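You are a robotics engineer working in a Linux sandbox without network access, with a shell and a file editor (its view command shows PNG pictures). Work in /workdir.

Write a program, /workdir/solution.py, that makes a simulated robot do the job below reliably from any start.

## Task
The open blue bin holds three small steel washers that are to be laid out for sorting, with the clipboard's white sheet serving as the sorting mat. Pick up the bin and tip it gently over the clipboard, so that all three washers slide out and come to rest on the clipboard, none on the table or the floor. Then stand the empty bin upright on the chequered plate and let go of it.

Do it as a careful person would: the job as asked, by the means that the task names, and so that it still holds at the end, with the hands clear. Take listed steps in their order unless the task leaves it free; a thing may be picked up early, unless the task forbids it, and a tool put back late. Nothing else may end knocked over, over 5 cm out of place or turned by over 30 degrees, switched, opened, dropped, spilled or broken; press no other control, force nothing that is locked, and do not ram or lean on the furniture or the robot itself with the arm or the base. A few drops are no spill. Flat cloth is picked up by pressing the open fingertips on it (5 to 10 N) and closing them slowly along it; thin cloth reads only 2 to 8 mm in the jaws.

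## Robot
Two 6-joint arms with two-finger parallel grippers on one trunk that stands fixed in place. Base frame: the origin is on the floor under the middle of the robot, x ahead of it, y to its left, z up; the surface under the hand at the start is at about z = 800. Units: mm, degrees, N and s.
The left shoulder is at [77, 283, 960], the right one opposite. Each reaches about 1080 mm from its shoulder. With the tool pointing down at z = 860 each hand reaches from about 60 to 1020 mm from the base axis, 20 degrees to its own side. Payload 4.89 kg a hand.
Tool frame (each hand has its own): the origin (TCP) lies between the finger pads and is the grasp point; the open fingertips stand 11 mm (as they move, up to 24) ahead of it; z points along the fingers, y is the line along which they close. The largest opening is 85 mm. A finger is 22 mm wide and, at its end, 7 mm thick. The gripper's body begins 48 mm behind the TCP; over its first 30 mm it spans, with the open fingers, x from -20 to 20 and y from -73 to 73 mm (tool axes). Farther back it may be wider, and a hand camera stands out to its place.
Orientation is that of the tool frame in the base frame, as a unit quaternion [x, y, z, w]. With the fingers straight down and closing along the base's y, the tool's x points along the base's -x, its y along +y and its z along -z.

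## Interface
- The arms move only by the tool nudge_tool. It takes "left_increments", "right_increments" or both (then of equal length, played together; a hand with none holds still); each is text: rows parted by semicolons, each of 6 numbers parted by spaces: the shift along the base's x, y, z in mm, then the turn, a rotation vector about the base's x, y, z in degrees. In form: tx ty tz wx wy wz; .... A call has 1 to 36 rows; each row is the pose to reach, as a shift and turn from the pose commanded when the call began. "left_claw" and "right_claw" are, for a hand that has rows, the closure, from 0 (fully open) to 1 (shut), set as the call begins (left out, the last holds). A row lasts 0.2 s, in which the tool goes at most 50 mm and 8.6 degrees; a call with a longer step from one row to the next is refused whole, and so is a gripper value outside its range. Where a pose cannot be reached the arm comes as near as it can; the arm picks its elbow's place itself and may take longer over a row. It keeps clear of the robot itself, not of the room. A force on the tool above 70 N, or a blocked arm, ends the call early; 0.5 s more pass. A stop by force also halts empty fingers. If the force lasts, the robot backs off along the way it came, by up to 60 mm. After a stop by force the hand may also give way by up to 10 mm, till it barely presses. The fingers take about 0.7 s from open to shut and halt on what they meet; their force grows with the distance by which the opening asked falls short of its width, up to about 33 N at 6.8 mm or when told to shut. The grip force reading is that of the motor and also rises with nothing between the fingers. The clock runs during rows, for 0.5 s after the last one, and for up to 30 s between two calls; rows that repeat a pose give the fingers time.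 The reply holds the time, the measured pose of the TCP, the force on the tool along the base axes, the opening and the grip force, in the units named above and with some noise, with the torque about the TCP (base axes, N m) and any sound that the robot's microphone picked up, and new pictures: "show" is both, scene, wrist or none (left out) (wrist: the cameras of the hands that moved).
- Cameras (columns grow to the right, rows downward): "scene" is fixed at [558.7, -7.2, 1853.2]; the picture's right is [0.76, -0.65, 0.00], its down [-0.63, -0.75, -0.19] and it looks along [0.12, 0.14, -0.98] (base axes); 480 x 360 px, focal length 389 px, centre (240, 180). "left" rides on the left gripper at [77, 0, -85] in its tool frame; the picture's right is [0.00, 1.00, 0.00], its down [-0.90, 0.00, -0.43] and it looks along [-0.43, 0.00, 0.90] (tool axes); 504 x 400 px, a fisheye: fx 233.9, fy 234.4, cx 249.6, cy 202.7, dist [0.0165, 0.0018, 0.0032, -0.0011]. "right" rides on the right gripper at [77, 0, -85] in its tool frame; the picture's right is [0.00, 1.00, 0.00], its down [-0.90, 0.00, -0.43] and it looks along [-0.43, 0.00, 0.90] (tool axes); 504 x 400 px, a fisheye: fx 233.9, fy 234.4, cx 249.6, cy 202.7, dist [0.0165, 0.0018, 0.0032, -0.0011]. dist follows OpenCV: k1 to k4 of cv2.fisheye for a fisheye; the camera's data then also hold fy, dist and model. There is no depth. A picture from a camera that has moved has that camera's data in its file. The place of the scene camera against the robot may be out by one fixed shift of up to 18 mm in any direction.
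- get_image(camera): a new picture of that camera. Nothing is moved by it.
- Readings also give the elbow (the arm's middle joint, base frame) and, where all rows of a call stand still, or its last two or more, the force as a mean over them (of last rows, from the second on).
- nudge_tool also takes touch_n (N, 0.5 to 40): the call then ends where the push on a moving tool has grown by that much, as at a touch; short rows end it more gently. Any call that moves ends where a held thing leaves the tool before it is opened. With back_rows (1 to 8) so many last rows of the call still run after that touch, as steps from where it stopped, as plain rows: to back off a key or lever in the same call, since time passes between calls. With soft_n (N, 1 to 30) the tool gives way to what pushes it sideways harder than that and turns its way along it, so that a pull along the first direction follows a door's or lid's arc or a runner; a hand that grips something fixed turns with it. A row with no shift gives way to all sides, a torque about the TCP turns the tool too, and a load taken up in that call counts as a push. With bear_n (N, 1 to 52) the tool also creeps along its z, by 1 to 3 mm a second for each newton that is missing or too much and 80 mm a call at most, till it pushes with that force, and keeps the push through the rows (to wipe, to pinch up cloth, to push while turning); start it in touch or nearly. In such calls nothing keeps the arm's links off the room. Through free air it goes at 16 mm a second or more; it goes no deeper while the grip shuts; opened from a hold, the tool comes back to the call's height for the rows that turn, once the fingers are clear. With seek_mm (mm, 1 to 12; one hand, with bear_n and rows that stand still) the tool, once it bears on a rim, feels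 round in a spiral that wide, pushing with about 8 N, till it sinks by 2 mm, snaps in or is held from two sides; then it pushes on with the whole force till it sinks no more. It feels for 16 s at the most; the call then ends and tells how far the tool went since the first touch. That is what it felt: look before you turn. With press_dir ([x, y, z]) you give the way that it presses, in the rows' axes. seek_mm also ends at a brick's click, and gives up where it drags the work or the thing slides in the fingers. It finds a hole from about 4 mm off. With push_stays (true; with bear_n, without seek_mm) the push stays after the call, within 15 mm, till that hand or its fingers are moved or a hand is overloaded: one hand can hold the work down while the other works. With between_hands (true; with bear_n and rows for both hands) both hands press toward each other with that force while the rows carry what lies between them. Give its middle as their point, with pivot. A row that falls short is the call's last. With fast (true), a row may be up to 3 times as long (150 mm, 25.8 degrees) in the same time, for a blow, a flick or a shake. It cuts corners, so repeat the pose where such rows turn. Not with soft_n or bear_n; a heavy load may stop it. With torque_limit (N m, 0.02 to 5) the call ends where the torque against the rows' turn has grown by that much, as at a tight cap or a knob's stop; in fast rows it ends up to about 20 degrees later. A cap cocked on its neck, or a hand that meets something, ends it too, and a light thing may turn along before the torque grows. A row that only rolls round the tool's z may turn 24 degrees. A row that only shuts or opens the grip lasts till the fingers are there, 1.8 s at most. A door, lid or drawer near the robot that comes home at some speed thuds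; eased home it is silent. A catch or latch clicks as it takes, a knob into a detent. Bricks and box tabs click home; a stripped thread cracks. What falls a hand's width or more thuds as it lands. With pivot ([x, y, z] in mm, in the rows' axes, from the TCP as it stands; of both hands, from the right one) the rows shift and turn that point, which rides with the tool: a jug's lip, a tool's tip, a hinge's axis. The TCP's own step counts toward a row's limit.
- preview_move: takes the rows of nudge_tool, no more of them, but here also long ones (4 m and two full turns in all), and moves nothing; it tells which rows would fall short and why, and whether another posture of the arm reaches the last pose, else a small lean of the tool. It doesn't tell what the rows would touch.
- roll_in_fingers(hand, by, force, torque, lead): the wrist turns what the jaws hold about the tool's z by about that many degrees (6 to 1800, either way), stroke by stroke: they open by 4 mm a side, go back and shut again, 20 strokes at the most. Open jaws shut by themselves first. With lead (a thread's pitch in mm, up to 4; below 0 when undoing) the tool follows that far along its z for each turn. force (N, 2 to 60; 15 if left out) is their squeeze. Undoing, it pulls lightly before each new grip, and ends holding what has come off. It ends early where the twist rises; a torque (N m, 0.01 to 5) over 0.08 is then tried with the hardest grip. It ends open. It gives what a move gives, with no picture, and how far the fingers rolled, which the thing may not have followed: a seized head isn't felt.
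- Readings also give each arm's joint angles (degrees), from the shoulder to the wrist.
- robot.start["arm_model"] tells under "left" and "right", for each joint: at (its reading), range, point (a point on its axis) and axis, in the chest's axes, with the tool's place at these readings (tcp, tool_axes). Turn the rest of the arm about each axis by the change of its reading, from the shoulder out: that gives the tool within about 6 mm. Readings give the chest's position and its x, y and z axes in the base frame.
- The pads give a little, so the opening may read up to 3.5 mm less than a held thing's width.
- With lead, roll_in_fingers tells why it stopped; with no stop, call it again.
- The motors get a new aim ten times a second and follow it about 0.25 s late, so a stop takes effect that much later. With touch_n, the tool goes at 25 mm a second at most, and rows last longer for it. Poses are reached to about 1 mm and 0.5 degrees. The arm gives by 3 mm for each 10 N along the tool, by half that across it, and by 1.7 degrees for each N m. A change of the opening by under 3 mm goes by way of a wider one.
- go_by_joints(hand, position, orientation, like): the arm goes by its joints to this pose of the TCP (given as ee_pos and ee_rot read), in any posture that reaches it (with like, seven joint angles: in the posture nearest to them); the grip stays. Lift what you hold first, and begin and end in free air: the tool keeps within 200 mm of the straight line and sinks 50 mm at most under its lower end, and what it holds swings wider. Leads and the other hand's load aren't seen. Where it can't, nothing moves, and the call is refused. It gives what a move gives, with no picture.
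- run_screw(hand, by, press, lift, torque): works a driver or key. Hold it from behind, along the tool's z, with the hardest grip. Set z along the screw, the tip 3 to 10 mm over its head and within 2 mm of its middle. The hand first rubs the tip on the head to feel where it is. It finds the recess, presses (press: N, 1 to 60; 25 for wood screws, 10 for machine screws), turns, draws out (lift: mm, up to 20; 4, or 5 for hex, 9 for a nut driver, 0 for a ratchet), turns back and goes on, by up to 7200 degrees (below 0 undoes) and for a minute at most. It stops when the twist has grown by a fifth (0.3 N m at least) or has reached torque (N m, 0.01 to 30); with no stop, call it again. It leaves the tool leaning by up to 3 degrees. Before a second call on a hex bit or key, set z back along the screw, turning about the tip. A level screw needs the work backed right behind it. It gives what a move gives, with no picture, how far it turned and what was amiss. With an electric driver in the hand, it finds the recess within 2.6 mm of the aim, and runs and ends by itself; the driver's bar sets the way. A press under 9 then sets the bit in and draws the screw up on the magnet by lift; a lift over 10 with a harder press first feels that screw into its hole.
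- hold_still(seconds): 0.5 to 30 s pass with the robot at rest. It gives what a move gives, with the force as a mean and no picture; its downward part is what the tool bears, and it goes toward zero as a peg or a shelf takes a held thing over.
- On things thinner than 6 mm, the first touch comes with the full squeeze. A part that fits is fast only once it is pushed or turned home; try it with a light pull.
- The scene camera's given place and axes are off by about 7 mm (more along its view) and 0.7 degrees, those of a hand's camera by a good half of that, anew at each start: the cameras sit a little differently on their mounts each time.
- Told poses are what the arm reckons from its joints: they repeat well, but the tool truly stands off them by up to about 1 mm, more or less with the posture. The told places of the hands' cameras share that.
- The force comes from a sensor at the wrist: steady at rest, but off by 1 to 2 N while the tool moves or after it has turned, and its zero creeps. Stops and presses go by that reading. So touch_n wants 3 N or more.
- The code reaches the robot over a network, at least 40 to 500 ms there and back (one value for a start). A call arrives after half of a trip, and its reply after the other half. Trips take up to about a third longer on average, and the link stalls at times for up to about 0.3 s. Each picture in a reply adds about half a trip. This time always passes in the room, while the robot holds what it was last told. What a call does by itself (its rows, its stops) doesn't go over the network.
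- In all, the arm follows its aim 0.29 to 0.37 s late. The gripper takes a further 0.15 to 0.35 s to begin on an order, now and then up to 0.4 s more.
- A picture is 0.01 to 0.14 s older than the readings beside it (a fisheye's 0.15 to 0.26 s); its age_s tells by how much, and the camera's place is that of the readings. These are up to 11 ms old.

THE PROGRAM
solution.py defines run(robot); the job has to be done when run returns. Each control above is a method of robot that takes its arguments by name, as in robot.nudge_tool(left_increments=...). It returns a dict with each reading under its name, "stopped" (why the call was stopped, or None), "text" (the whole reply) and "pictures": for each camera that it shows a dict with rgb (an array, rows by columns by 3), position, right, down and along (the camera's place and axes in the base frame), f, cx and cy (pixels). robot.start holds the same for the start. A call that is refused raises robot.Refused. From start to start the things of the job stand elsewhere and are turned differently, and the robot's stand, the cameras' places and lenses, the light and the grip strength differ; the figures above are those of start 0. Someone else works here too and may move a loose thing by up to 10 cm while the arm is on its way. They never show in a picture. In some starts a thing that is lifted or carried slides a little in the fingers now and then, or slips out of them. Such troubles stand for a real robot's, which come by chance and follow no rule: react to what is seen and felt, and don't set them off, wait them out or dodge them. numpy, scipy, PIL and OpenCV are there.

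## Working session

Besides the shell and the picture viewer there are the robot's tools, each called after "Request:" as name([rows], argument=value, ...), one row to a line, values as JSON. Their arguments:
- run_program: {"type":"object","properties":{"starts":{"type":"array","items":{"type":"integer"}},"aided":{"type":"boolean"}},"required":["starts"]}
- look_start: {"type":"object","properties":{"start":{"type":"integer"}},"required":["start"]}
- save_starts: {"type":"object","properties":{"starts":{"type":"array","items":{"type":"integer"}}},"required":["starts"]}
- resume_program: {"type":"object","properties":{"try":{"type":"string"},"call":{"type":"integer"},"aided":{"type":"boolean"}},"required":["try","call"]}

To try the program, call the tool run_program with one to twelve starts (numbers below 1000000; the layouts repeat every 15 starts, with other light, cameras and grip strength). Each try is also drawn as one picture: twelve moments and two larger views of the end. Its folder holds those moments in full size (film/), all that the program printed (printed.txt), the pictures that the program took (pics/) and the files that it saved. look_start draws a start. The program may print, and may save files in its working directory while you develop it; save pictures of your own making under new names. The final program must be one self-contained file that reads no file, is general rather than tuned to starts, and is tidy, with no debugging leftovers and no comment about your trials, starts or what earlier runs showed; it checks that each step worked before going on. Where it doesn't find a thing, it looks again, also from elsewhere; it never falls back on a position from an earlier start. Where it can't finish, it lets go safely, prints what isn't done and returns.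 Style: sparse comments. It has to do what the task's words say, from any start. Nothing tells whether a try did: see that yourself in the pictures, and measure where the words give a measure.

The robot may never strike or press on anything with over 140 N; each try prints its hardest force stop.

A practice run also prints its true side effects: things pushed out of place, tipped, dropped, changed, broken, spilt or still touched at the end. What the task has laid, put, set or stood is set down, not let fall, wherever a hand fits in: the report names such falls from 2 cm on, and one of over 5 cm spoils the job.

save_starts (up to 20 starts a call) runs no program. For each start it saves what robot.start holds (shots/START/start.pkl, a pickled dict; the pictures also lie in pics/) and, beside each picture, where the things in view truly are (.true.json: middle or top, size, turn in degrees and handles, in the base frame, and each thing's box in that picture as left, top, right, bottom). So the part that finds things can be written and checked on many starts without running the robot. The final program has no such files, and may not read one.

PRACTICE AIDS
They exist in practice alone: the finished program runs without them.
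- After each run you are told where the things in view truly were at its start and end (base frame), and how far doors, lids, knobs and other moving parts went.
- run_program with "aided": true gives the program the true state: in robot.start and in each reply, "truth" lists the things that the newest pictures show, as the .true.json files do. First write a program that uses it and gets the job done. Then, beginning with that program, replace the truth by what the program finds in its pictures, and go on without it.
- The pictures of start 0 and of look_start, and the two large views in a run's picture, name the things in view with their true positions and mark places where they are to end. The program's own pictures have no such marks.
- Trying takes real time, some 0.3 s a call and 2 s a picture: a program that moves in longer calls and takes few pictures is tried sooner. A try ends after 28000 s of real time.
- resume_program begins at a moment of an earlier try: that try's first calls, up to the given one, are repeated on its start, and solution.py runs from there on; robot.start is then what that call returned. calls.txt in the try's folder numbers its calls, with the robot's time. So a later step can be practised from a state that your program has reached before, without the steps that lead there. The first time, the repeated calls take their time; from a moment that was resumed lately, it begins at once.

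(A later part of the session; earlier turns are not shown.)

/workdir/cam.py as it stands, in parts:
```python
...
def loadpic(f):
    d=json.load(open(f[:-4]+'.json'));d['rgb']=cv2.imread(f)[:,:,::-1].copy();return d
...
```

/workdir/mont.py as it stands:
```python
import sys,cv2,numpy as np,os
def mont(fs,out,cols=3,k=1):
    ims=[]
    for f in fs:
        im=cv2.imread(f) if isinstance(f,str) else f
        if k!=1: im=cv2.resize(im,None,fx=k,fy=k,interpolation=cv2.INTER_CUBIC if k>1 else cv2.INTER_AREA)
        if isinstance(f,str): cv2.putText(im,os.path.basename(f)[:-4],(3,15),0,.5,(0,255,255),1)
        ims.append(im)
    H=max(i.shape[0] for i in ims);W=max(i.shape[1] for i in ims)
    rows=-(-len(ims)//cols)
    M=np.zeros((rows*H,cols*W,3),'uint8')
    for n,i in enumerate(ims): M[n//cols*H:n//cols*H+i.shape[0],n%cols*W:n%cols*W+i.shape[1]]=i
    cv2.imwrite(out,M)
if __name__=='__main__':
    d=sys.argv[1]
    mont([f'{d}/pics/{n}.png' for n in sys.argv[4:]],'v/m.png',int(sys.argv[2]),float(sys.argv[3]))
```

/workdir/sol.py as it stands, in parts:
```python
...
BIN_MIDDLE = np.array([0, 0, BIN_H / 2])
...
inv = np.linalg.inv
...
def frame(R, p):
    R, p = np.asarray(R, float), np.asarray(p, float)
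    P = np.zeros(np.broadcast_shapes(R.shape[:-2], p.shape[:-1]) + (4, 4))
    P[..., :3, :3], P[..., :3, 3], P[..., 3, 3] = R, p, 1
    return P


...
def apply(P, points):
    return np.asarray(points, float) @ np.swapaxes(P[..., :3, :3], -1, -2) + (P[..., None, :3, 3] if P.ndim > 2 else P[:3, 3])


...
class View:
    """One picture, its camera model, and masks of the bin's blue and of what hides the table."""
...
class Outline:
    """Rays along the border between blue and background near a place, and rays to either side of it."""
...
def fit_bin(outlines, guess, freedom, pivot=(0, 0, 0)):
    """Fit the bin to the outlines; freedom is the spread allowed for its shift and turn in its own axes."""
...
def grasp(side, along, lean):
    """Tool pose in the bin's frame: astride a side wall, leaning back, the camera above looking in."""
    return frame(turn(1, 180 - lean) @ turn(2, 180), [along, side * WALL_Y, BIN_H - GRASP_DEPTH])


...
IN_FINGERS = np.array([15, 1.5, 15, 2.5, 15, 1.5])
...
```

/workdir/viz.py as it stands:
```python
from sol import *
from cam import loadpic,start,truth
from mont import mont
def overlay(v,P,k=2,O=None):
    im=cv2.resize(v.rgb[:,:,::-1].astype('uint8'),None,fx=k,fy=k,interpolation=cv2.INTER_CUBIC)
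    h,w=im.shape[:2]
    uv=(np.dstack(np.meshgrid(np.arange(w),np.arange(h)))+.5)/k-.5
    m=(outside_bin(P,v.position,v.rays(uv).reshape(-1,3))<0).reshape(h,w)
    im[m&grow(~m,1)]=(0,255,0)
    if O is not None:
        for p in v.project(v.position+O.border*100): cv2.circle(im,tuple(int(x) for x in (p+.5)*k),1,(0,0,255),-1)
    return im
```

```bash
cd /workdir && for s in 7 9 10 13; do echo == $s; grep -E "^ *[0-9.]+ #|TRUE|out of reach" runs/011_start$s/printed.txt | sed -E 's/ tilt 0.0 roll 0.0//g' | cut -c1-170; done
```

```text
== 7
  0.0 #0 grasp left <-15 72 108.4 yaw -180.0 tilt 135.0 roll 0.0> <739 -187 800.0 yaw -0.2> <550 88 805.0 yaw -19.0> <874 312 820.0 yaw 77.0> [1051.0, 435.0]
           TRUE parts bin [745.0, -190.0, 862.0] 90.0 0
           TRUE clipboard [555.0, 94.0, 809.0] -19.0 0
           TRUE chequered [879.0, 312.0, 810.0] 77.0 0
 14.6 #3 standing 0.85 <752 -186 796.7 yaw 0.1 tilt 0.3 roll 0.3>
 16.8 #5 standing 0.85 <752 -187 796.1 yaw 0.1 tilt 0.2 roll -0.1>
 21.1 #7 standing 0.83 <752 -187 795.4 yaw -0.0 tilt 0.3 roll -0.2>
           TRUE parts bin [745.0, -187.0, 863.0] 90.0 0
 24.6 #9 closed 0.68 <753 -184 795.6 yaw -0.0 tilt 0.4 roll -0.3> 3.10 (0.50 -0.10 0.30)
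           TRUE parts bin [746.0, -186.0, 912.0] 90.0 2
 27.5 #11 hold 0.66 <754 -182 844.0 yaw 0.1 tilt 1.6 roll 1.6> <-17 71 109.1 yaw -179.9 tilt 134.7 roll 1.8> 3.10 (0.40 0.20 -4.40)
           TRUE parts bin [746.0, -186.0, 911.0] 90.0 2
 27.5 #14 hold 0.64 <754 -181 844.0 yaw 0.2 tilt 1.7 roll 1.7> <-16 71 108.9 yaw 179.9 tilt 134.8 roll 1.9> 3.10 (0.40 0.20 -4.40)
 27.5 #14 track sheet 0.77 0.77 <550 88 805.0 yaw -19.0>
 27.5 #14 pour 2.04 (60.24 [-0.0, 0.0, -0.0])
           TRUE parts bin [651.0, -116.0, 866.0] 97.0 3
 33.7 #15 stopped stopped in row 9 (left hand): the held thing left the tool; the commanded pose is now the measured one time: 33.7
 44.6 #18 regrasp
 44.6 #21 grasp left <-15 72 108.4 yaw -180.0 tilt 135.0 roll 0.0> <647 -112 800.0 yaw 6.2> <550 88 805.0 yaw -19.0> <874 312 820.0 yaw 77.0> [1051.0, 435.0]
 55.3 #23 standing 0.74 <659 -111 798.8 yaw 6.1 tilt 1.0 roll 0.9>
 57.4 #25 standing 0.76 <659 -110 798.5 yaw 6.2 tilt 1.3 roll 1.3>
           TRUE parts bin [651.0, -115.0, 866.0] 97.0 3
 61.7 #27 standing 0.81 <659 -110 798.3 yaw 6.3 tilt 1.8 roll 1.8>
           TRUE parts bin [651.0, -112.0, 866.0] 96.0 2
 65.3 #29 closed 0.81 <658 -106 798.6 yaw 6.2 tilt 1.9 roll 1.9> 2.80 (0.80 -0.90 0.50)
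           TRUE parts bin [651.0, -112.0, 912.0] 96.0 3
           TRUE parts bin [651.0, -113.0, 912.0] 96.0 3
 68.2 #31 hold 0.80 <658 -106 844.3 yaw 6.0 tilt 0.7 roll 0.6> <-14 66 111.3 yaw 180.0 tilt 135.5 roll -0.7> 3.10 (0.40 0.60 -4.20)
 68.2 #34 hold 0.80 <658 -106 844.4 yaw 6.0 tilt 0.7 roll 0.6> <-14 66 111.2 yaw -180.0 tilt 135.5 roll -0.7> 3.10 (0.40 0.60 -4.20)
 68.2 #34 track sheet 0.88 0.88 <554 92 805.0 yaw -19.0>
 68.2 #34 pour 2.05 (65.97 [-0.0, 0.0, -0.0])
           TRUE parts bin [538.0, 42.0, 906.0] 156.0 3
           TRUE parts bin [539.0, 42.0, 907.0] 157.0 3
           TRUE parts bin [539.0, 43.0, 907.0] 157.0 3
 75.4 #38 hold 0.65 <539 52 839.7 yaw 66.3 tilt 1.4 roll -0.1> <-12 67 118.3 yaw 179.6 tilt 137.3 roll -0.8> 3.10 (-0.10 1.20 -4.60)
 75.4 #38 track sheet 0.19 0.42 <698 56 805.0 yaw 17.0>
           TRUE parts bin [685.0, -6.0, 974.0] 154.0 39
           TRUE parts bin [685.0, -6.0, 974.0] 154.0 40
           TRUE parts bin [685.0, -5.0, 974.0] 154.0 40
 82.4 #42 hold 0.82 <666 -38 919.0 yaw 66.0 tilt 39.6 roll 0.2> <-12 67 117.2 yaw 179.7 tilt 137.1 roll -0.7> 2.80 (-1.70 0.50 -5.50)
 82.4 #42 track sheet 0.22 1.59 <550 92 805.0 yaw -19.0>
           TRUE parts bin [527.0, 26.0, 965.0] 154.0 69
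 89.3 #46 hold 0.79 <499 -28 936.7 yaw 66.2 tilt 69.7 roll 0.2> <-10 68 120.3 yaw 179.4 tilt 143.5 roll -0.5> 3.10 (-3.10 0.40 -5.60)
 89.3 #46 track sheet 0.70 0.70 <550 92 805.0 yaw -19.0>
           TRUE parts bin [558.0, 97.0, 949.0] 155.0 116
 97.8 #48 hold 0.69 <529 43 975.0 yaw 65.6 tilt 116.0 roll 0.0> <-8 68 119.1 yaw 179.0 tilt 143.8 roll 0.0> 3.10 (-2.70 0.40 -5.20)
           TRUE parts bin [525.0, 24.0, 990.0] 154.0 47
104.3 #52 hold 0.90 <504 -16 940.1 yaw 66.2 tilt 47.3 roll -0.7> <-11 67 121.9 yaw 179.5 tilt 146.5 roll -0.6> 2.80 (1.50 0.00 -2.70)
104.3 #52 track sheet 0.80 0.80 <550 92 805.0 yaw -19.0>
           TRUE parts bin [533.0, 42.0, 913.0] 155.0 2
           TRUE parts bin [533.0, 43.0, 913.0] 155.0 2
           TRUE parts bin [534.0, 43.0, 913.0] 155.0 2
109.9 #56 hold 0.93 <533 51 844.3 yaw 65.7 tilt 0.3 roll -0.1> <-11 68 123.5 yaw 179.6 tilt 147.2 roll -0.6> 2.80 (3.00 0.80 -1.80)
109.9 #56 track plate 2.34 2.34 <874 316 820.0 yaw 77.0>
109.9 #56 place 1.26 <874 316 820.0 yaw 77.0>
           TRUE parts bin [876.0, 309.0, 907.0] 167.0 3
           TRUE yellow cy [1085.0, 450.0, 896.0] -90.0 0
           TRUE parts bin [876.0, 310.0, 907.0] 167.0 3
           TRUE parts bin [876.0, 309.0, 907.0] 167.0 3
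117.2 #60 hold 0.88 <873 317 839.1 yaw 77.1 tilt 1.2 roll 0.7> <-9 68 129.0 yaw 179.7 tilt 147.9 roll -0.4> 2.80 (2.40 0.60 -2.10)
117.2 #60 track plate 0.12 0.41 <722 440 820.0 yaw 75.0>
117.2 #60 place 0.21 <722 440 820.0 yaw 75.0>
           TRUE parts bin [723.0, 435.0, 907.0] 165.0 3
           TRUE parts bin [724.0, 435.0, 907.0] 165.0 3
122.7 #64 hold 0.95 <723 443 839.6 yaw 75.1 tilt 1.4 roll -0.1> <-9 68 135.8 yaw 179.7 tilt 149.2 roll -0.5> 2.80 (2.80 0.70 -2.30)
122.7 #64 track plate 0.15 1.10 <878 344 820.0 yaw 167.0>
122.7 #64 place 3.72 <878 344 820.0 yaw 107.0>
           TRUE parts bin [883.0, 339.0, 914.0] -163.0 2
127.9 #68 hold 0.95 <878 343 846.0 yaw 107.0 tilt 0.3 roll 0.2> <-9 68 136.0 yaw 179.6 tilt 149.2 roll -0.1> 2.80 (1.30 1.70 -3.00)
127.9 #68 track plate 0.18 0.52 <854 244 820.0 yaw 168.0>
           TRUE parts bin [882.0, 339.0, 898.0] -163.0 2
           TRUE parts bin [885.0, 340.0, 885.0] -163.0 1
134.5 #70 stopped stopped in row 5 (left hand): the force on the tool changed by as much as was asked; the commanded pose now lies on the row's line, as far along as the 
           TRUE parts bin [884.0, 341.0, 882.0] -163.0 0
== 9
  0.0 #0 grasp left <-15 -72 108.4 yaw -180.0 tilt 135.0 roll 0.0> <785 -141 800.0 yaw 0.1 tilt 0.0 roll -0.0> <618 196 805.0 yaw -89.0> <1038 244 820.0 yaw 100.0> [1109.
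           TRUE parts bin [784.0, -140.0, 862.0] 90.0 0
           TRUE clipboard [621.0, 199.0, 809.0] -89.0 0
           TRUE chequered [1041.0, 247.0, 810.0] -80.0 0
 15.3 #3 standing 0.80 <784 -140 795.9 yaw 0.1 tilt 0.3 roll -0.3>
 18.9 #5 standing 0.71 <784 -139 794.0 yaw 0.5 tilt 0.5 roll 0.4>
           TRUE parts bin [784.0, -139.0, 863.0] 90.0 0
 21.3 #7 closed 0.50 <783 -137 794.0 yaw -2.1 tilt 2.2 roll -1.9> 3.10 (0.30 0.70 0.90)
           TRUE parts bin [784.0, -140.0, 911.0] 90.0 3
 23.4 #9 hold 0.50 <784 -141 842.6 yaw -0.9 tilt 1.5 roll -1.5> <-15 -73 112.3 yaw -178.9 tilt 134.9 roll -1.1> 3.10 (0.30 -0.20 -3.20)
 23.4 #12 hold 0.51 <784 -141 842.7 yaw -0.8 tilt 1.4 roll -1.3> <-15 -73 112.3 yaw -179.0 tilt 134.8 roll -0.9> 3.10 (0.30 -0.20 -3.20)
 23.4 #12 track sheet 1.33 1.33 <618 200 805.0 yaw -89.0>
 23.4 #12 pour 5.05 (194.15 [-0.0, 0.0, -0.0])
           TRUE parts bin [581.0, 143.0, 908.0] -95.0 1
           TRUE parts bin [634.0, 207.0, 903.0] -75.0 1
 34.5 #17 hold 0.49 <630 205 833.8 yaw -165.5 tilt 0.7 roll 0.7> <-18 -73 125.2 yaw -179.1 tilt 134.9 roll -0.5> 3.10 (-2.80 -0.40 -1.50)
 34.5 #17 track sheet 0.56 0.56 <618 200 805.0 yaw -89.0>
           TRUE parts bin [647.0, 212.0, 974.0] -75.0 39
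           TRUE parts bin [647.0, 212.0, 973.0] -75.0 39
 38.6 #21 hold 0.72 <688 221 919.2 yaw -165.9 tilt 40.0 roll -0.3> <-17 -74 123.6 yaw -179.0 tilt 134.8 roll -0.6> 2.90 (-1.50 0.10 -1.10)
 38.6 #21 track sheet 0.93 0.93 <618 200 805.0 yaw -88.0>
           TRUE parts bin [654.0, 213.0, 968.0] -74.0 75
           TRUE parts bin [654.0, 214.0, 968.0] -74.0 75
 42.6 #25 hold 0.71 <717 229 949.8 yaw -165.5 tilt 75.6 roll -0.4> <-15 -74 122.5 yaw -178.5 tilt 135.6 roll -0.9> 3.10 (-1.80 0.10 0.20)
 42.6 #25 track sheet 0.85 0.85 <618 196 805.0 yaw -89.0>
           TRUE parts bin [584.0, 192.0, 939.0] -75.0 109
           TRUE parts bin [584.0, 192.0, 939.0] -76.0 109
 49.0 #27 hold 0.67 <647 205 961.3 yaw -166.1 tilt 109.3 roll -0.7> <-13 -75 124.8 yaw -178.3 tilt 142.1 roll -0.5> 3.10 (1.30 0.30 -3.30)
           TRUE parts bin [656.0, 211.0, 992.0] -74.0 49
           TRUE parts bin [656.0, 211.0, 991.0] -74.0 49
 55.0 #31 hold 0.69 <705 223 946.5 yaw -165.5 tilt 49.3 roll -1.1> <-12 -76 124.0 yaw -177.7 tilt 142.9 roll -1.7> 3.10 (0.20 0.00 -4.50)
 55.0 #31 track sheet 0.87 0.87 <618 196 805.0 yaw -89.0>
           TRUE parts bin [631.0, 204.0, 910.0] -74.0 2
           TRUE parts bin [631.0, 205.0, 909.0] -74.0 2
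           TRUE parts bin [630.0, 204.0, 909.0] -74.0 3
 58.7 #35 hold 0.67 <627 201 839.2 yaw -164.7 tilt 1.8 roll 0.2> <-15 -75 131.6 yaw -178.6 tilt 145.0 roll -1.4> 3.10 (-1.00 -0.40 -4.40)
 58.7 #35 track plate 1.65 1.65 <1046 248 820.0 yaw 100.0>
 58.7 #35 place 0.81 <1046 248 820.0 yaw -80.0>
           TRUE parts bin [1042.0, 248.0, 909.0] 11.0 2
           TRUE yellow cy [1124.0, 500.0, 896.0] -90.0 0
           TRUE parts bin [1043.0, 249.0, 909.0] 11.0 2
           TRUE parts bin [1042.0, 249.0, 910.0] 11.0 2
 63.9 #39 hold 0.73 <1043 247 840.0 yaw -80.6 tilt 1.6 roll -0.5> <-12 -74 136.8 yaw -178.4 tilt 145.4 roll -1.4> 3.10 (-1.50 -0.10 -3.00)
 63.9 #39 track plate 0.22 0.45 <886 108 820.0 yaw -3.0>
 63.9 #39 place 3.52 <886 108 820.0 yaw -78.0>
           TRUE parts bin [886.0, 108.0, 915.0] 13.0 1
           TRUE parts bin [886.0, 107.0, 915.0] 13.0 1
           TRUE parts bin [886.0, 108.0, 915.0] 13.0 1
 67.4 #43 hold 0.74 <886 109 846.1 yaw -78.1 tilt 0.9 roll 0.4> <-13 -73 136.5 yaw -178.5 tilt 145.1 roll -1.3> 3.10 (-1.40 -0.40 -3.00)
 67.4 #43 track plate 0.14 0.57 <1034 244 820.0 yaw 10.0>
 67.4 #43 place 3.60 <1034 244 820.0 yaw -80.0>
           TRUE parts bin [1034.0, 245.0, 916.0] 12.0 1
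 70.9 #47 hold 0.78 <1034 245 846.5 yaw -79.2 tilt 0.6 roll 0.6> <-13 -72 137.5 yaw -178.7 tilt 145.2 roll -1.0> 3.10 (-1.80 -0.30 -2.70)
 70.9 #47 track plate 0.20 0.48 <866 76 820.0 yaw 135.0>
           TRUE parts bin [1035.0, 244.0, 899.0] 11.0 1
           TRUE parts bin [1034.0, 244.0, 886.0] 11.0 1
           TRUE parts bin [1034.0, 244.0, 882.0] 11.0 0
== 10
  0.0 #0 grasp left <-15 72 108.4 yaw -180.0 tilt 135.0 roll 0.0> <677 -179 800.0 yaw -0.2 tilt 0.0 roll -0.0> <550 80 805.0 yaw -162.0> <874 184 820.0 yaw 126.0> [998.5,
           TRUE parts bin [680.0, -179.0, 862.0] 90.0 0
           TRUE clipboard [555.0, 73.0, 809.0] -162.0 0
           TRUE chequered [876.0, 178.0, 810.0] 126.0 0
 14.0 #3 standing 0.80 <685 -183 807.0 yaw -0.1 tilt 0.5 roll -0.4>
 17.1 #5 standing 0.81 <686 -183 806.8 yaw 0.0 tilt 0.3 roll -0.3>
           TRUE parts bin [680.0, -183.0, 863.0] 90.0 0
 19.7 #7 closed 0.66 <685 -186 806.9 yaw 1.2 tilt 1.5 roll 1.4> 2.80 (-0.40 -0.30 0.00)
           TRUE parts bin [681.0, -179.0, 869.0] 90.0 4
           TRUE parts bin [681.0, -179.0, 870.0] 90.0 4
 21.7 #9 hold 0.64 <688 -182 812.8 yaw 1.6 tilt 2.1 roll 2.1> <-15 78 138.0 yaw 178.2 tilt 134.7 roll 2.3> 3.20 (-0.60 -0.20 -4.20)
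 21.7 #12 hold 0.63 <687 -181 813.1 yaw 1.8 tilt 2.6 roll 2.6> <-14 78 137.2 yaw 178.0 tilt 134.8 roll 2.7> 3.20 (-0.60 -0.20 -4.20)
 21.7 #12 track sheet 1.02 1.04 <554 80 805.0 yaw -162.0>
 21.7 #12 pour 4.38 (181.79 [-0.0, 0.0, -0.0])
           TRUE parts bin [576.0, 69.0, 890.0] -93.0 10
           TRUE parts bin [583.0, 79.0, 888.0] -88.0 11
           TRUE parts bin [582.0, 79.0, 888.0] -88.0 11
           TRUE parts bin [583.0, 79.0, 888.0] -88.0 11
           TRUE parts bin [582.0, 79.0, 888.0] -88.0 11
 32.4 #17 hold 0.51 <571 85 824.5 yaw -180.0 tilt 4.6 roll 4.5> <-27 80 152.2 yaw 179.8 tilt 133.4 roll 7.1> 3.60 (-1.10 0.60 -7.40)
 32.4 #17 track sheet 0.39 0.57 <590 -88 805.0 yaw -88.0>
           TRUE parts bin [594.0, 20.0, 895.0] -88.0 11
 35.1 #18 stopped fell short time: 35.1
left hand out of reach, approached as far as the arm can: row 3 (row 3: joint 3 at its end (1 is at the shoulder); short by 11.0 mm and 0.0 degrees)
 35.1 #21 hold 0.57 <585 21 833.8 yaw -180.0 tilt 6.5 roll 6.0> <-26 79 148.0 yaw -179.9 tilt 132.5 roll 10.0> 4.00 (-1.20 0.60 -7.30)
 35.1 #21 track sheet 0.50 0.99 <550 -224 805.0 yaw 1.0>
           TRUE parts bin [597.0, -29.0, 904.0] -88.0 14
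 37.8 #22 stopped fell short time: 37.8
left hand out of reach, approached as far as the arm can: row 3 (row 3: joint 3 at its end (1 is at the shoulder); short by 27.0 mm and 4.0 degrees)
 37.8 #25 hold 0.56 <595 -26 841.1 yaw 179.8 tilt 12.0 roll 5.2> <-31 79 150.3 yaw -179.3 tilt 132.3 roll 10.1> 4.00 (-2.10 0.90 -7.40)
 37.8 #25 track sheet 0.83 1.02 <550 -236 805.0 yaw 1.0>
           TRUE parts bin [556.0, -245.0, 930.0] -79.0 58
 51.7 #26 stopped stopped in row 21 (left hand): the force on the tool changed by as much as was asked; the commanded pose now lies on the row's line, as far along as the
 51.7 #27 hold 0.84 <602 -230 893.1 yaw -167.5 tilt 58.5 roll 0.3> <-5 77 145.2 yaw 179.3 tilt 164.3 roll -0.5> 2.80 (0.50 1.30 -0.30)
           TRUE parts bin [776.0, -365.0, 866.0] -106.0 1
 58.4 #28 stopped stopped in row 29 (left hand): the held thing left the tool; the commanded pose is now the measured one time: 58.4
           TRUE parts bin [774.0, -369.0, 862.0] -106.0 0
== 13
  0.0 #0 grasp left <-15 -72 108.4 yaw -180.0 tilt 135.0 roll 0.0> <687 -188 800.1 yaw -0.0> <586 96 805.0 yaw 0.0> <886 156 820.0 yaw 19.0> [1000.0, 420.0]
           TRUE parts bin [687.0, -190.0, 862.0] 90.0 0
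           TRUE clipboard [587.0, 100.0, 809.0] 0.0 0
           TRUE chequered [896.0, 155.0, 810.0] 19.0 0
 13.2 #3 standing 0.74 <687 -189 799.7 yaw 0.1 tilt 0.4 roll -0.2>
 16.8 #5 standing 0.75 <687 -189 799.2 yaw 0.2 tilt 0.2 roll 0.0>
           TRUE parts bin [687.0, -188.0, 863.0] 90.0 0
 20.3 #7 closed 0.48 <687 -186 799.1 yaw -1.2 tilt 1.4 roll -1.2> 3.30 (-0.10 -0.70 1.70)
           TRUE parts bin [687.0, -189.0, 907.0] 90.0 2
 22.4 #9 hold 0.56 <687 -190 844.3 yaw -1.0 tilt 2.1 roll -2.1> <-12 -74 108.4 yaw -178.9 tilt 135.3 roll -1.7> 3.30 (-0.30 -0.60 -3.60)
 22.4 #12 hold 0.54 <687 -190 843.4 yaw -1.4 tilt 2.1 roll -2.1> <-12 -75 109.3 yaw -178.5 tilt 135.4 roll -1.7> 3.30 (-0.30 -0.60 -3.60)
 22.4 #12 track sheet 0.90 1.01 <590 100 805.0 yaw 0.0>
 22.4 #12 pour 1.17 (58.63 [-0.0, 0.0, -0.0])
           TRUE parts bin [575.0, 58.0, 910.0] 150.0 0
 28.1 #16 hold 0.51 <575 60 846.6 yaw 59.1 tilt 0.2 roll -0.1> <-15 -75 108.8 yaw -178.9 tilt 134.9 roll -1.6> 3.30 (-3.00 -1.20 -2.30)
 28.1 #16 track sheet 0.16 0.63 <758 -56 805.0 yaw -32.0>
           TRUE parts bin [692.0, -55.0, 914.0] 149.0 3
 32.2 #17 stopped fell short time: 32.2
left hand out of reach, approached as far as the arm can: row 7 (row 7: joint 3 at its end (1 is at the shoulder); short by 12.0 mm and 0.0 degrees)
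 32.2 #20 hold 0.54 <690 -56 851.0 yaw 58.6 tilt 3.4 roll -0.6> <-15 -75 108.1 yaw -179.1 tilt 134.9 roll -2.2> 3.30 (-2.40 -0.50 -2.10)
 32.2 #20 track sheet 0.05 0.52 <894 -192 805.0 yaw -27.0>
           TRUE parts bin [693.0, -55.0, 914.0] 149.0 3
 34.8 #21 stopped fell short time: 34.8
left hand out of reach, approached as far as the arm can: row 1 (row 1: joint 3 at its end (1 is at the shoulder); short by 25.0 mm and 4.0 degrees)
           TRUE parts bin [693.0, -56.0, 914.0] 149.0 3
 34.8 #24 hold 0.53 <691 -57 851.7 yaw 58.3 tilt 3.5 roll -1.1> <-14 -76 107.1 yaw -179.0 tilt 135.1 roll -2.7> 3.30 (-2.40 -0.70 -2.30)
 34.8 #24 track sheet 0.48 0.62 <894 -192 805.0 yaw -27.0>
           TRUE parts bin [694.0, -56.0, 914.0] 149.0 4
 37.7 #25 stopped fell short time: 37.7
left hand out of reach, approached as far as the arm can: row 1 (row 1: joint 3 at its end (1 is at the shoulder); short by 17.0 mm and 5.0 degrees)
 37.7 #26 hold 0.50 <692 -58 851.1 yaw 57.7 tilt 4.1 roll -0.8> <-14 -75 108.2 yaw -178.5 tilt 135.3 roll -2.2> 3.30 (0.00 0.10 -3.20)
           TRUE parts bin [697.0, -58.0, 913.0] 149.0 6
 39.1 #27 stopped fell short time: 39.1
left hand out of reach, approached as far as the arm can: row 1 (row 1: joint 3 at its end (1 is at the shoulder); short by 8.0 mm and 3.0 degrees)
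 39.1 #30 hold 0.51 <693 -62 849.5 yaw 57.8 tilt 6.3 roll -0.3> <-14 -75 109.5 yaw -178.9 tilt 135.3 roll -1.5> 3.30 (0.00 -0.20 -2.80)
 39.1 #30 track sheet 0.50 0.59 <894 -192 805.0 yaw -27.0>
           TRUE parts bin [698.0, -60.0, 912.0] 149.0 7
 41.8 #31 stopped fell short time: 41.8
left hand out of reach, approached as far as the arm can: row 1 (row 1: joint 3 at its end (1 is at the shoulder); short by 24.0 mm and 4.0 degrees)
 41.8 #34 hold 0.50 <694 -64 849.2 yaw 57.9 tilt 6.9 roll -0.5> <-15 -74 109.6 yaw -179.2 tilt 135.3 roll -1.3> 3.30 (0.30 0.00 -3.50)
 41.8 #34 track plate 1.27 1.71 <894 156 820.0 yaw 19.0>
 41.8 #34 place 0.88 <894 156 820.0 yaw 19.0>
           TRUE parts bin [891.0, 155.0, 910.0] 110.0 0
           TRUE yellow cy [1027.0, 450.0, 896.0] -90.0 0
 46.5 #38 hold 0.48 <891 155 846.8 yaw 19.3 tilt 0.8 roll -0.3> <-14 -74 108.4 yaw -179.3 tilt 134.9 roll -2.0> 3.30 (1.20 -0.50 -4.00)
 46.5 #38 track plate 0.08 0.47 <1050 -8 820.0 yaw 68.0>
 46.5 #38 place inf None
```

View /workdir/runs/011_start10/film.png

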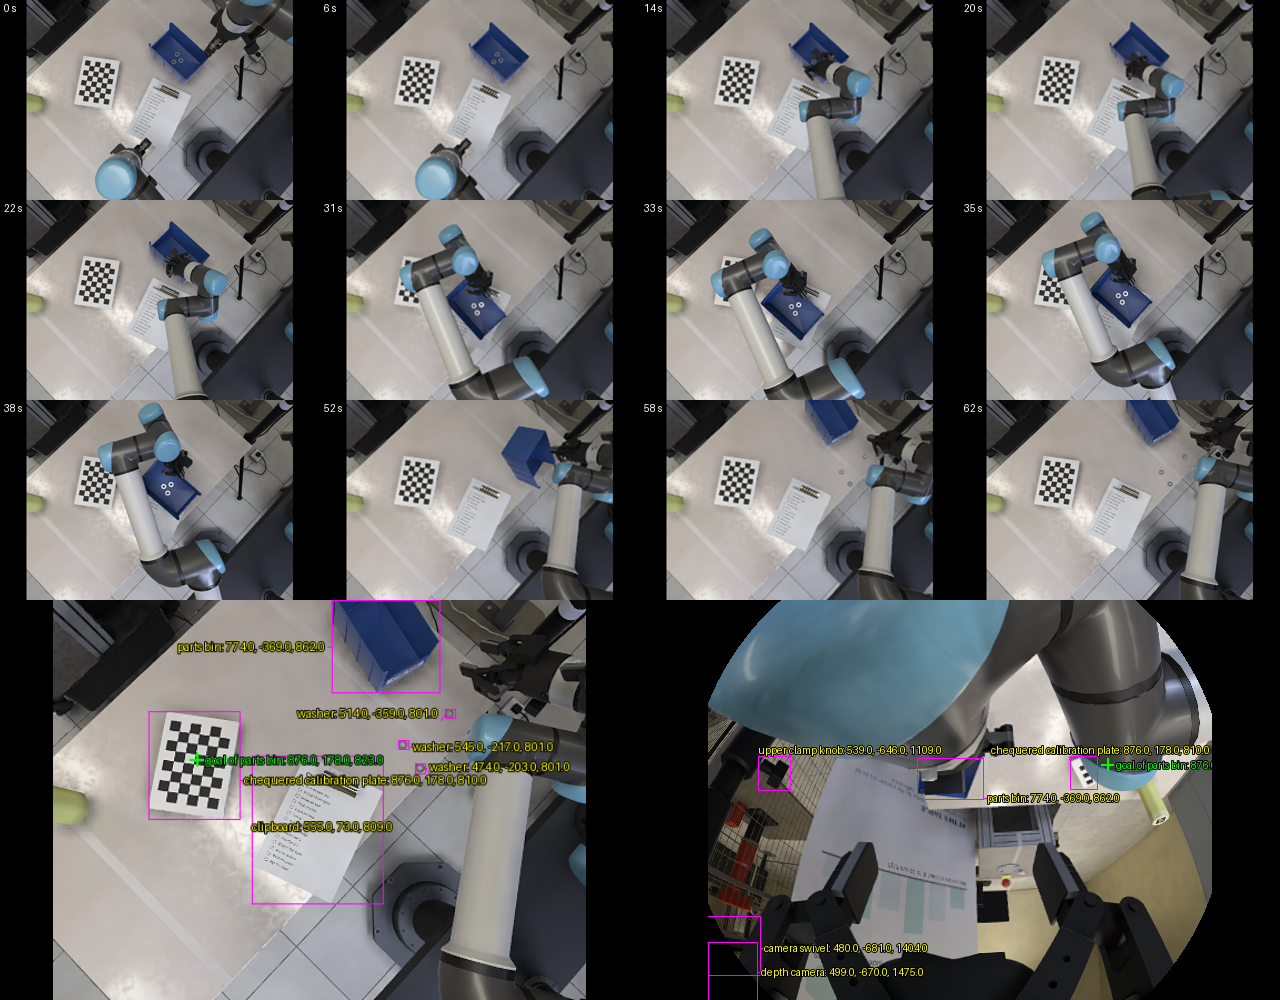

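```bash
cd /workdir && ls runs/011_start13/pics | grep png | tr '\n' ' '; head -c 1500 runs/011_start13/calls.txt; cat runs/011_start13/pics/003_left.json | head -c 1500
```

```text
000_left.png 000_right.png 000_scene.png 005_left.png 007_left.png 010_left.png 012_left.png 013_scene.png 014_left.png 015_right.png 018_scene.png 019_left.png 020_right.png 022_scene.png 023_left.png 024_right.png 026_scene.png 027_left.png 028_right.png 030_left.png 032_scene.png 033_left.png 034_right.png 036_scene.png 037_left.png 038_right.png 040_scene.png 041_left.png 042_right.png 1 5.7 s nudge_tool
2 13.2 s nudge_tool
3 13.4 s get_image
4 16.8 s nudge_tool
5 17.0 s get_image
6 20.3 s nudge_tool
7 20.5 s get_image
8 22.4 s nudge_tool
9 22.6 s get_image
10 23.0 s get_image
11 23.4 s get_image
12 23.7 s get_image
13 28.1 s nudge_tool
14 28.3 s get_image
15 28.7 s get_image
16 29.1 s get_image
17 32.2 s nudge_tool
18 32.4 s get_image
19 32.8 s get_image
20 33.2 s get_image
21 34.8 s nudge_tool
22 35.1 s get_image
23 35.4 s get_image
24 35.8 s get_image
25 37.7 s nudge_tool
26 37.9 s get_image
27 39.1 s nudge_tool
28 39.4 s get_image
29 39.7 s get_image
30 40.2 s get_image
31 41.8 s nudge_tool
32 42.0 s get_image
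33 42.4 s get_image
34 42.8 s get_image
35 46.5 s nudge_tool
36 46.8 s get_image
37 47.1 s get_image
38 47.5 s get_imagecat: runs/011_start13/pics/003_left.json: No such file or directory
```

```bash
cd /workdir && cat > t_hold.py <<'EOF'
from viz import *
import sys
ims=[]
for d,n,g in [('runs/011_start13','010_left',(-15,-1)),('runs/011_start13','019_left',(-15,-1)),('runs/011_start8','010_left',(-15,1)),('runs/010_start5','019_left',(-15,-1))]:
    p=loadpic(f'{d}/pics/{n}.png');v=View(p)
    R=np.array([p['right'],p['down'],p['along']]).T@np.array([[0,1,0],[-.9,0,-.43],[-.43,0,.9]])
    R=Rotation.from_matrix(R).as_matrix();T=frame(R,np.array(p['position'])-R@[77,0,-85])
    G=grasp(g[1],g[0],45);E=T@inv(G)
    O=Outline(v,apply(E,BIN_MIDDLE),400)
    P,q=fit_bin([O],E,IN_FINGERS,G[:3,3]);print(q,(inv(P)@T).round(2))
    ims.append(overlay(v,P,2,O))
mont(ims,'v/m.png',2,.8)
EOF
python3 t_hold.py
```

```text
0.5130488235665608 [[  0.71  -0.01   0.71 -17.21]
 [ -0.01  -1.    -0.   -72.23]
 [  0.71  -0.01  -0.71 108.83]
 [  0.     0.     0.     1.  ]]
0.5809832059632911 [[  0.71  -0.     0.7  -16.47]
 [ -0.02  -1.     0.01 -72.77]
 [  0.7   -0.02  -0.71 109.93]
 [  0.     0.     0.     1.  ]]
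0.8036461224786937 [[  0.7    0.02   0.71 -15.41]
 [  0.01  -1.     0.01  73.47]
 [  0.71  -0.    -0.7  110.58]
 [  0.     0.     0.     1.  ]]
0.5920023198492097 [[  0.71  -0.     0.71 -15.01]
 [ -0.02  -1.     0.02 -73.01]
 [  0.71  -0.03  -0.71 136.02]
 [  0.     0.     0.     1.  ]]
```

View /workdir/v/m.png

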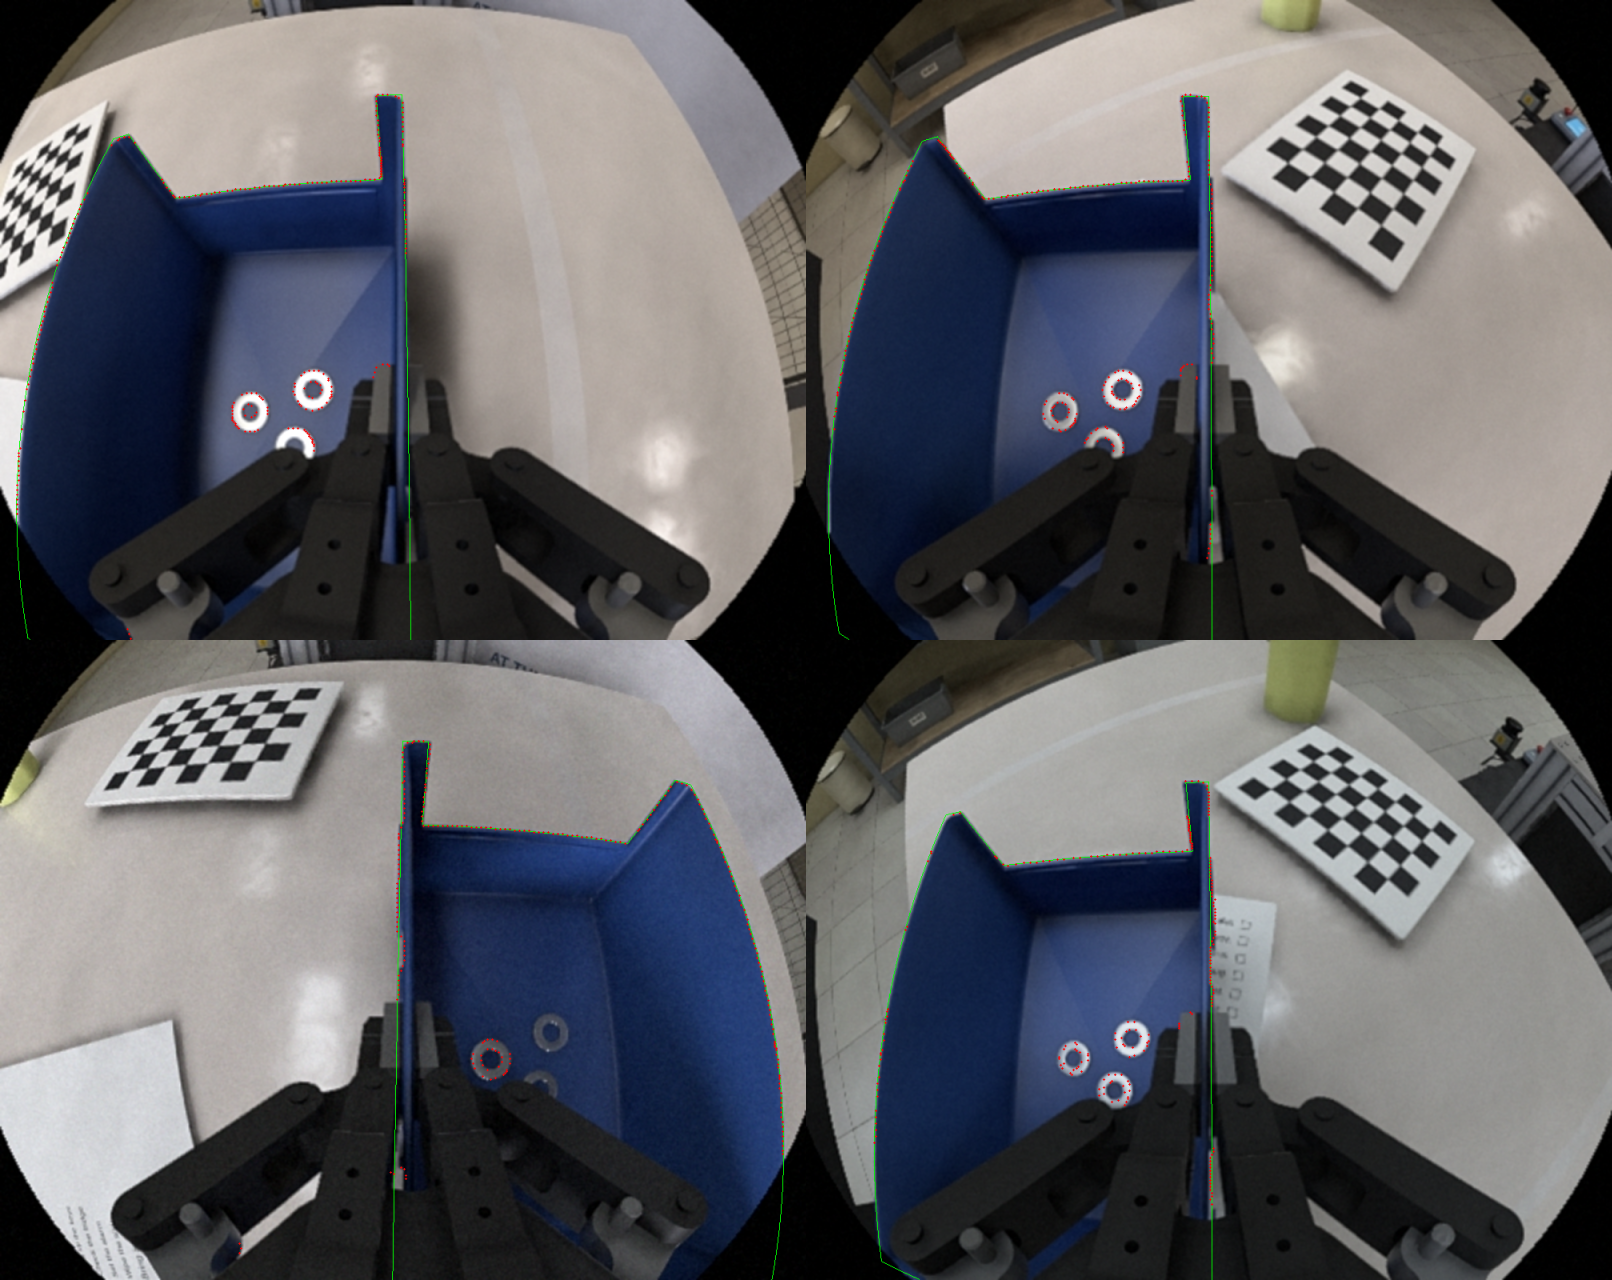

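```bash
cd /workdir && for d in runs/010_start1 runs/010_start3 runs/011_start8; do ls $d/pics | grep png | tr '\n' ' '; echo; done; python3 - <<'EOF'
from mont import mont
import glob
fs=[]
for d in ['010_start1','010_start2','010_start3','010_start4','010_start5','010_start6','011_start8','011_start14']:
    L=sorted(glob.glob(f'runs/{d}/pics/*_left.png'))
    k=1 if d=='010_start1' else 0
    fs+= [L[9+k],L[10+k]]
mont(fs,'v/m.png',4,.9)
EOF
```

```text
000_left.png 000_right.png 000_scene.png 005_left.png 007_left.png 009_left.png 012_left.png 014_left.png 015_scene.png 016_left.png 017_right.png 019_scene.png 020_left.png 021_right.png 024_scene.png 025_left.png 026_right.png 028_scene.png 029_left.png 030_right.png 033_left.png 036_scene.png 037_left.png 038_right.png 040_scene.png 041_left.png 042_right.png 044_scene.png 045_left.png 046_right.png 048_scene.png 049_left.png 050_right.png 052_scene.png 053_left.png 054_right.png 060_scene.png 061_left.png 062_right.png 065_scene.png 066_left.png 067_right.png 
000_left.png 000_right.png 000_scene.png 005_left.png 007_left.png 010_left.png 012_left.png 013_scene.png 014_left.png 015_right.png 018_scene.png 019_left.png 020_right.png 023_scene.png 024_left.png 025_right.png 028_scene.png 029_left.png 030_right.png 033_left.png 036_scene.png 037_left.png 038_right.png 040_scene.png 041_left.png 042_right.png 044_scene.png 045_left.png 046_right.png 052_scene.png 053_left.png 054_right.png 057_scene.png 058_left.png 059_right.png 
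000_left.png 000_right.png 000_scene.png 005_left.png 007_left.png 010_left.png 012_left.png 013_scene.png 014_left.png 015_right.png 018_scene.png 019_left.png 020_right.png 022_scene.png 023_left.png 024_right.png 026_scene.png 027_left.png 028_right.png 031_left.png 034_scene.png 035_left.png 036_right.png 038_scene.png 039_left.png 040_right.png 043_scene.png 044_left.png 045_right.png 051_scene.png 052_left.png 053_right.png 056_scene.png 057_left.png 058_right.png 
```

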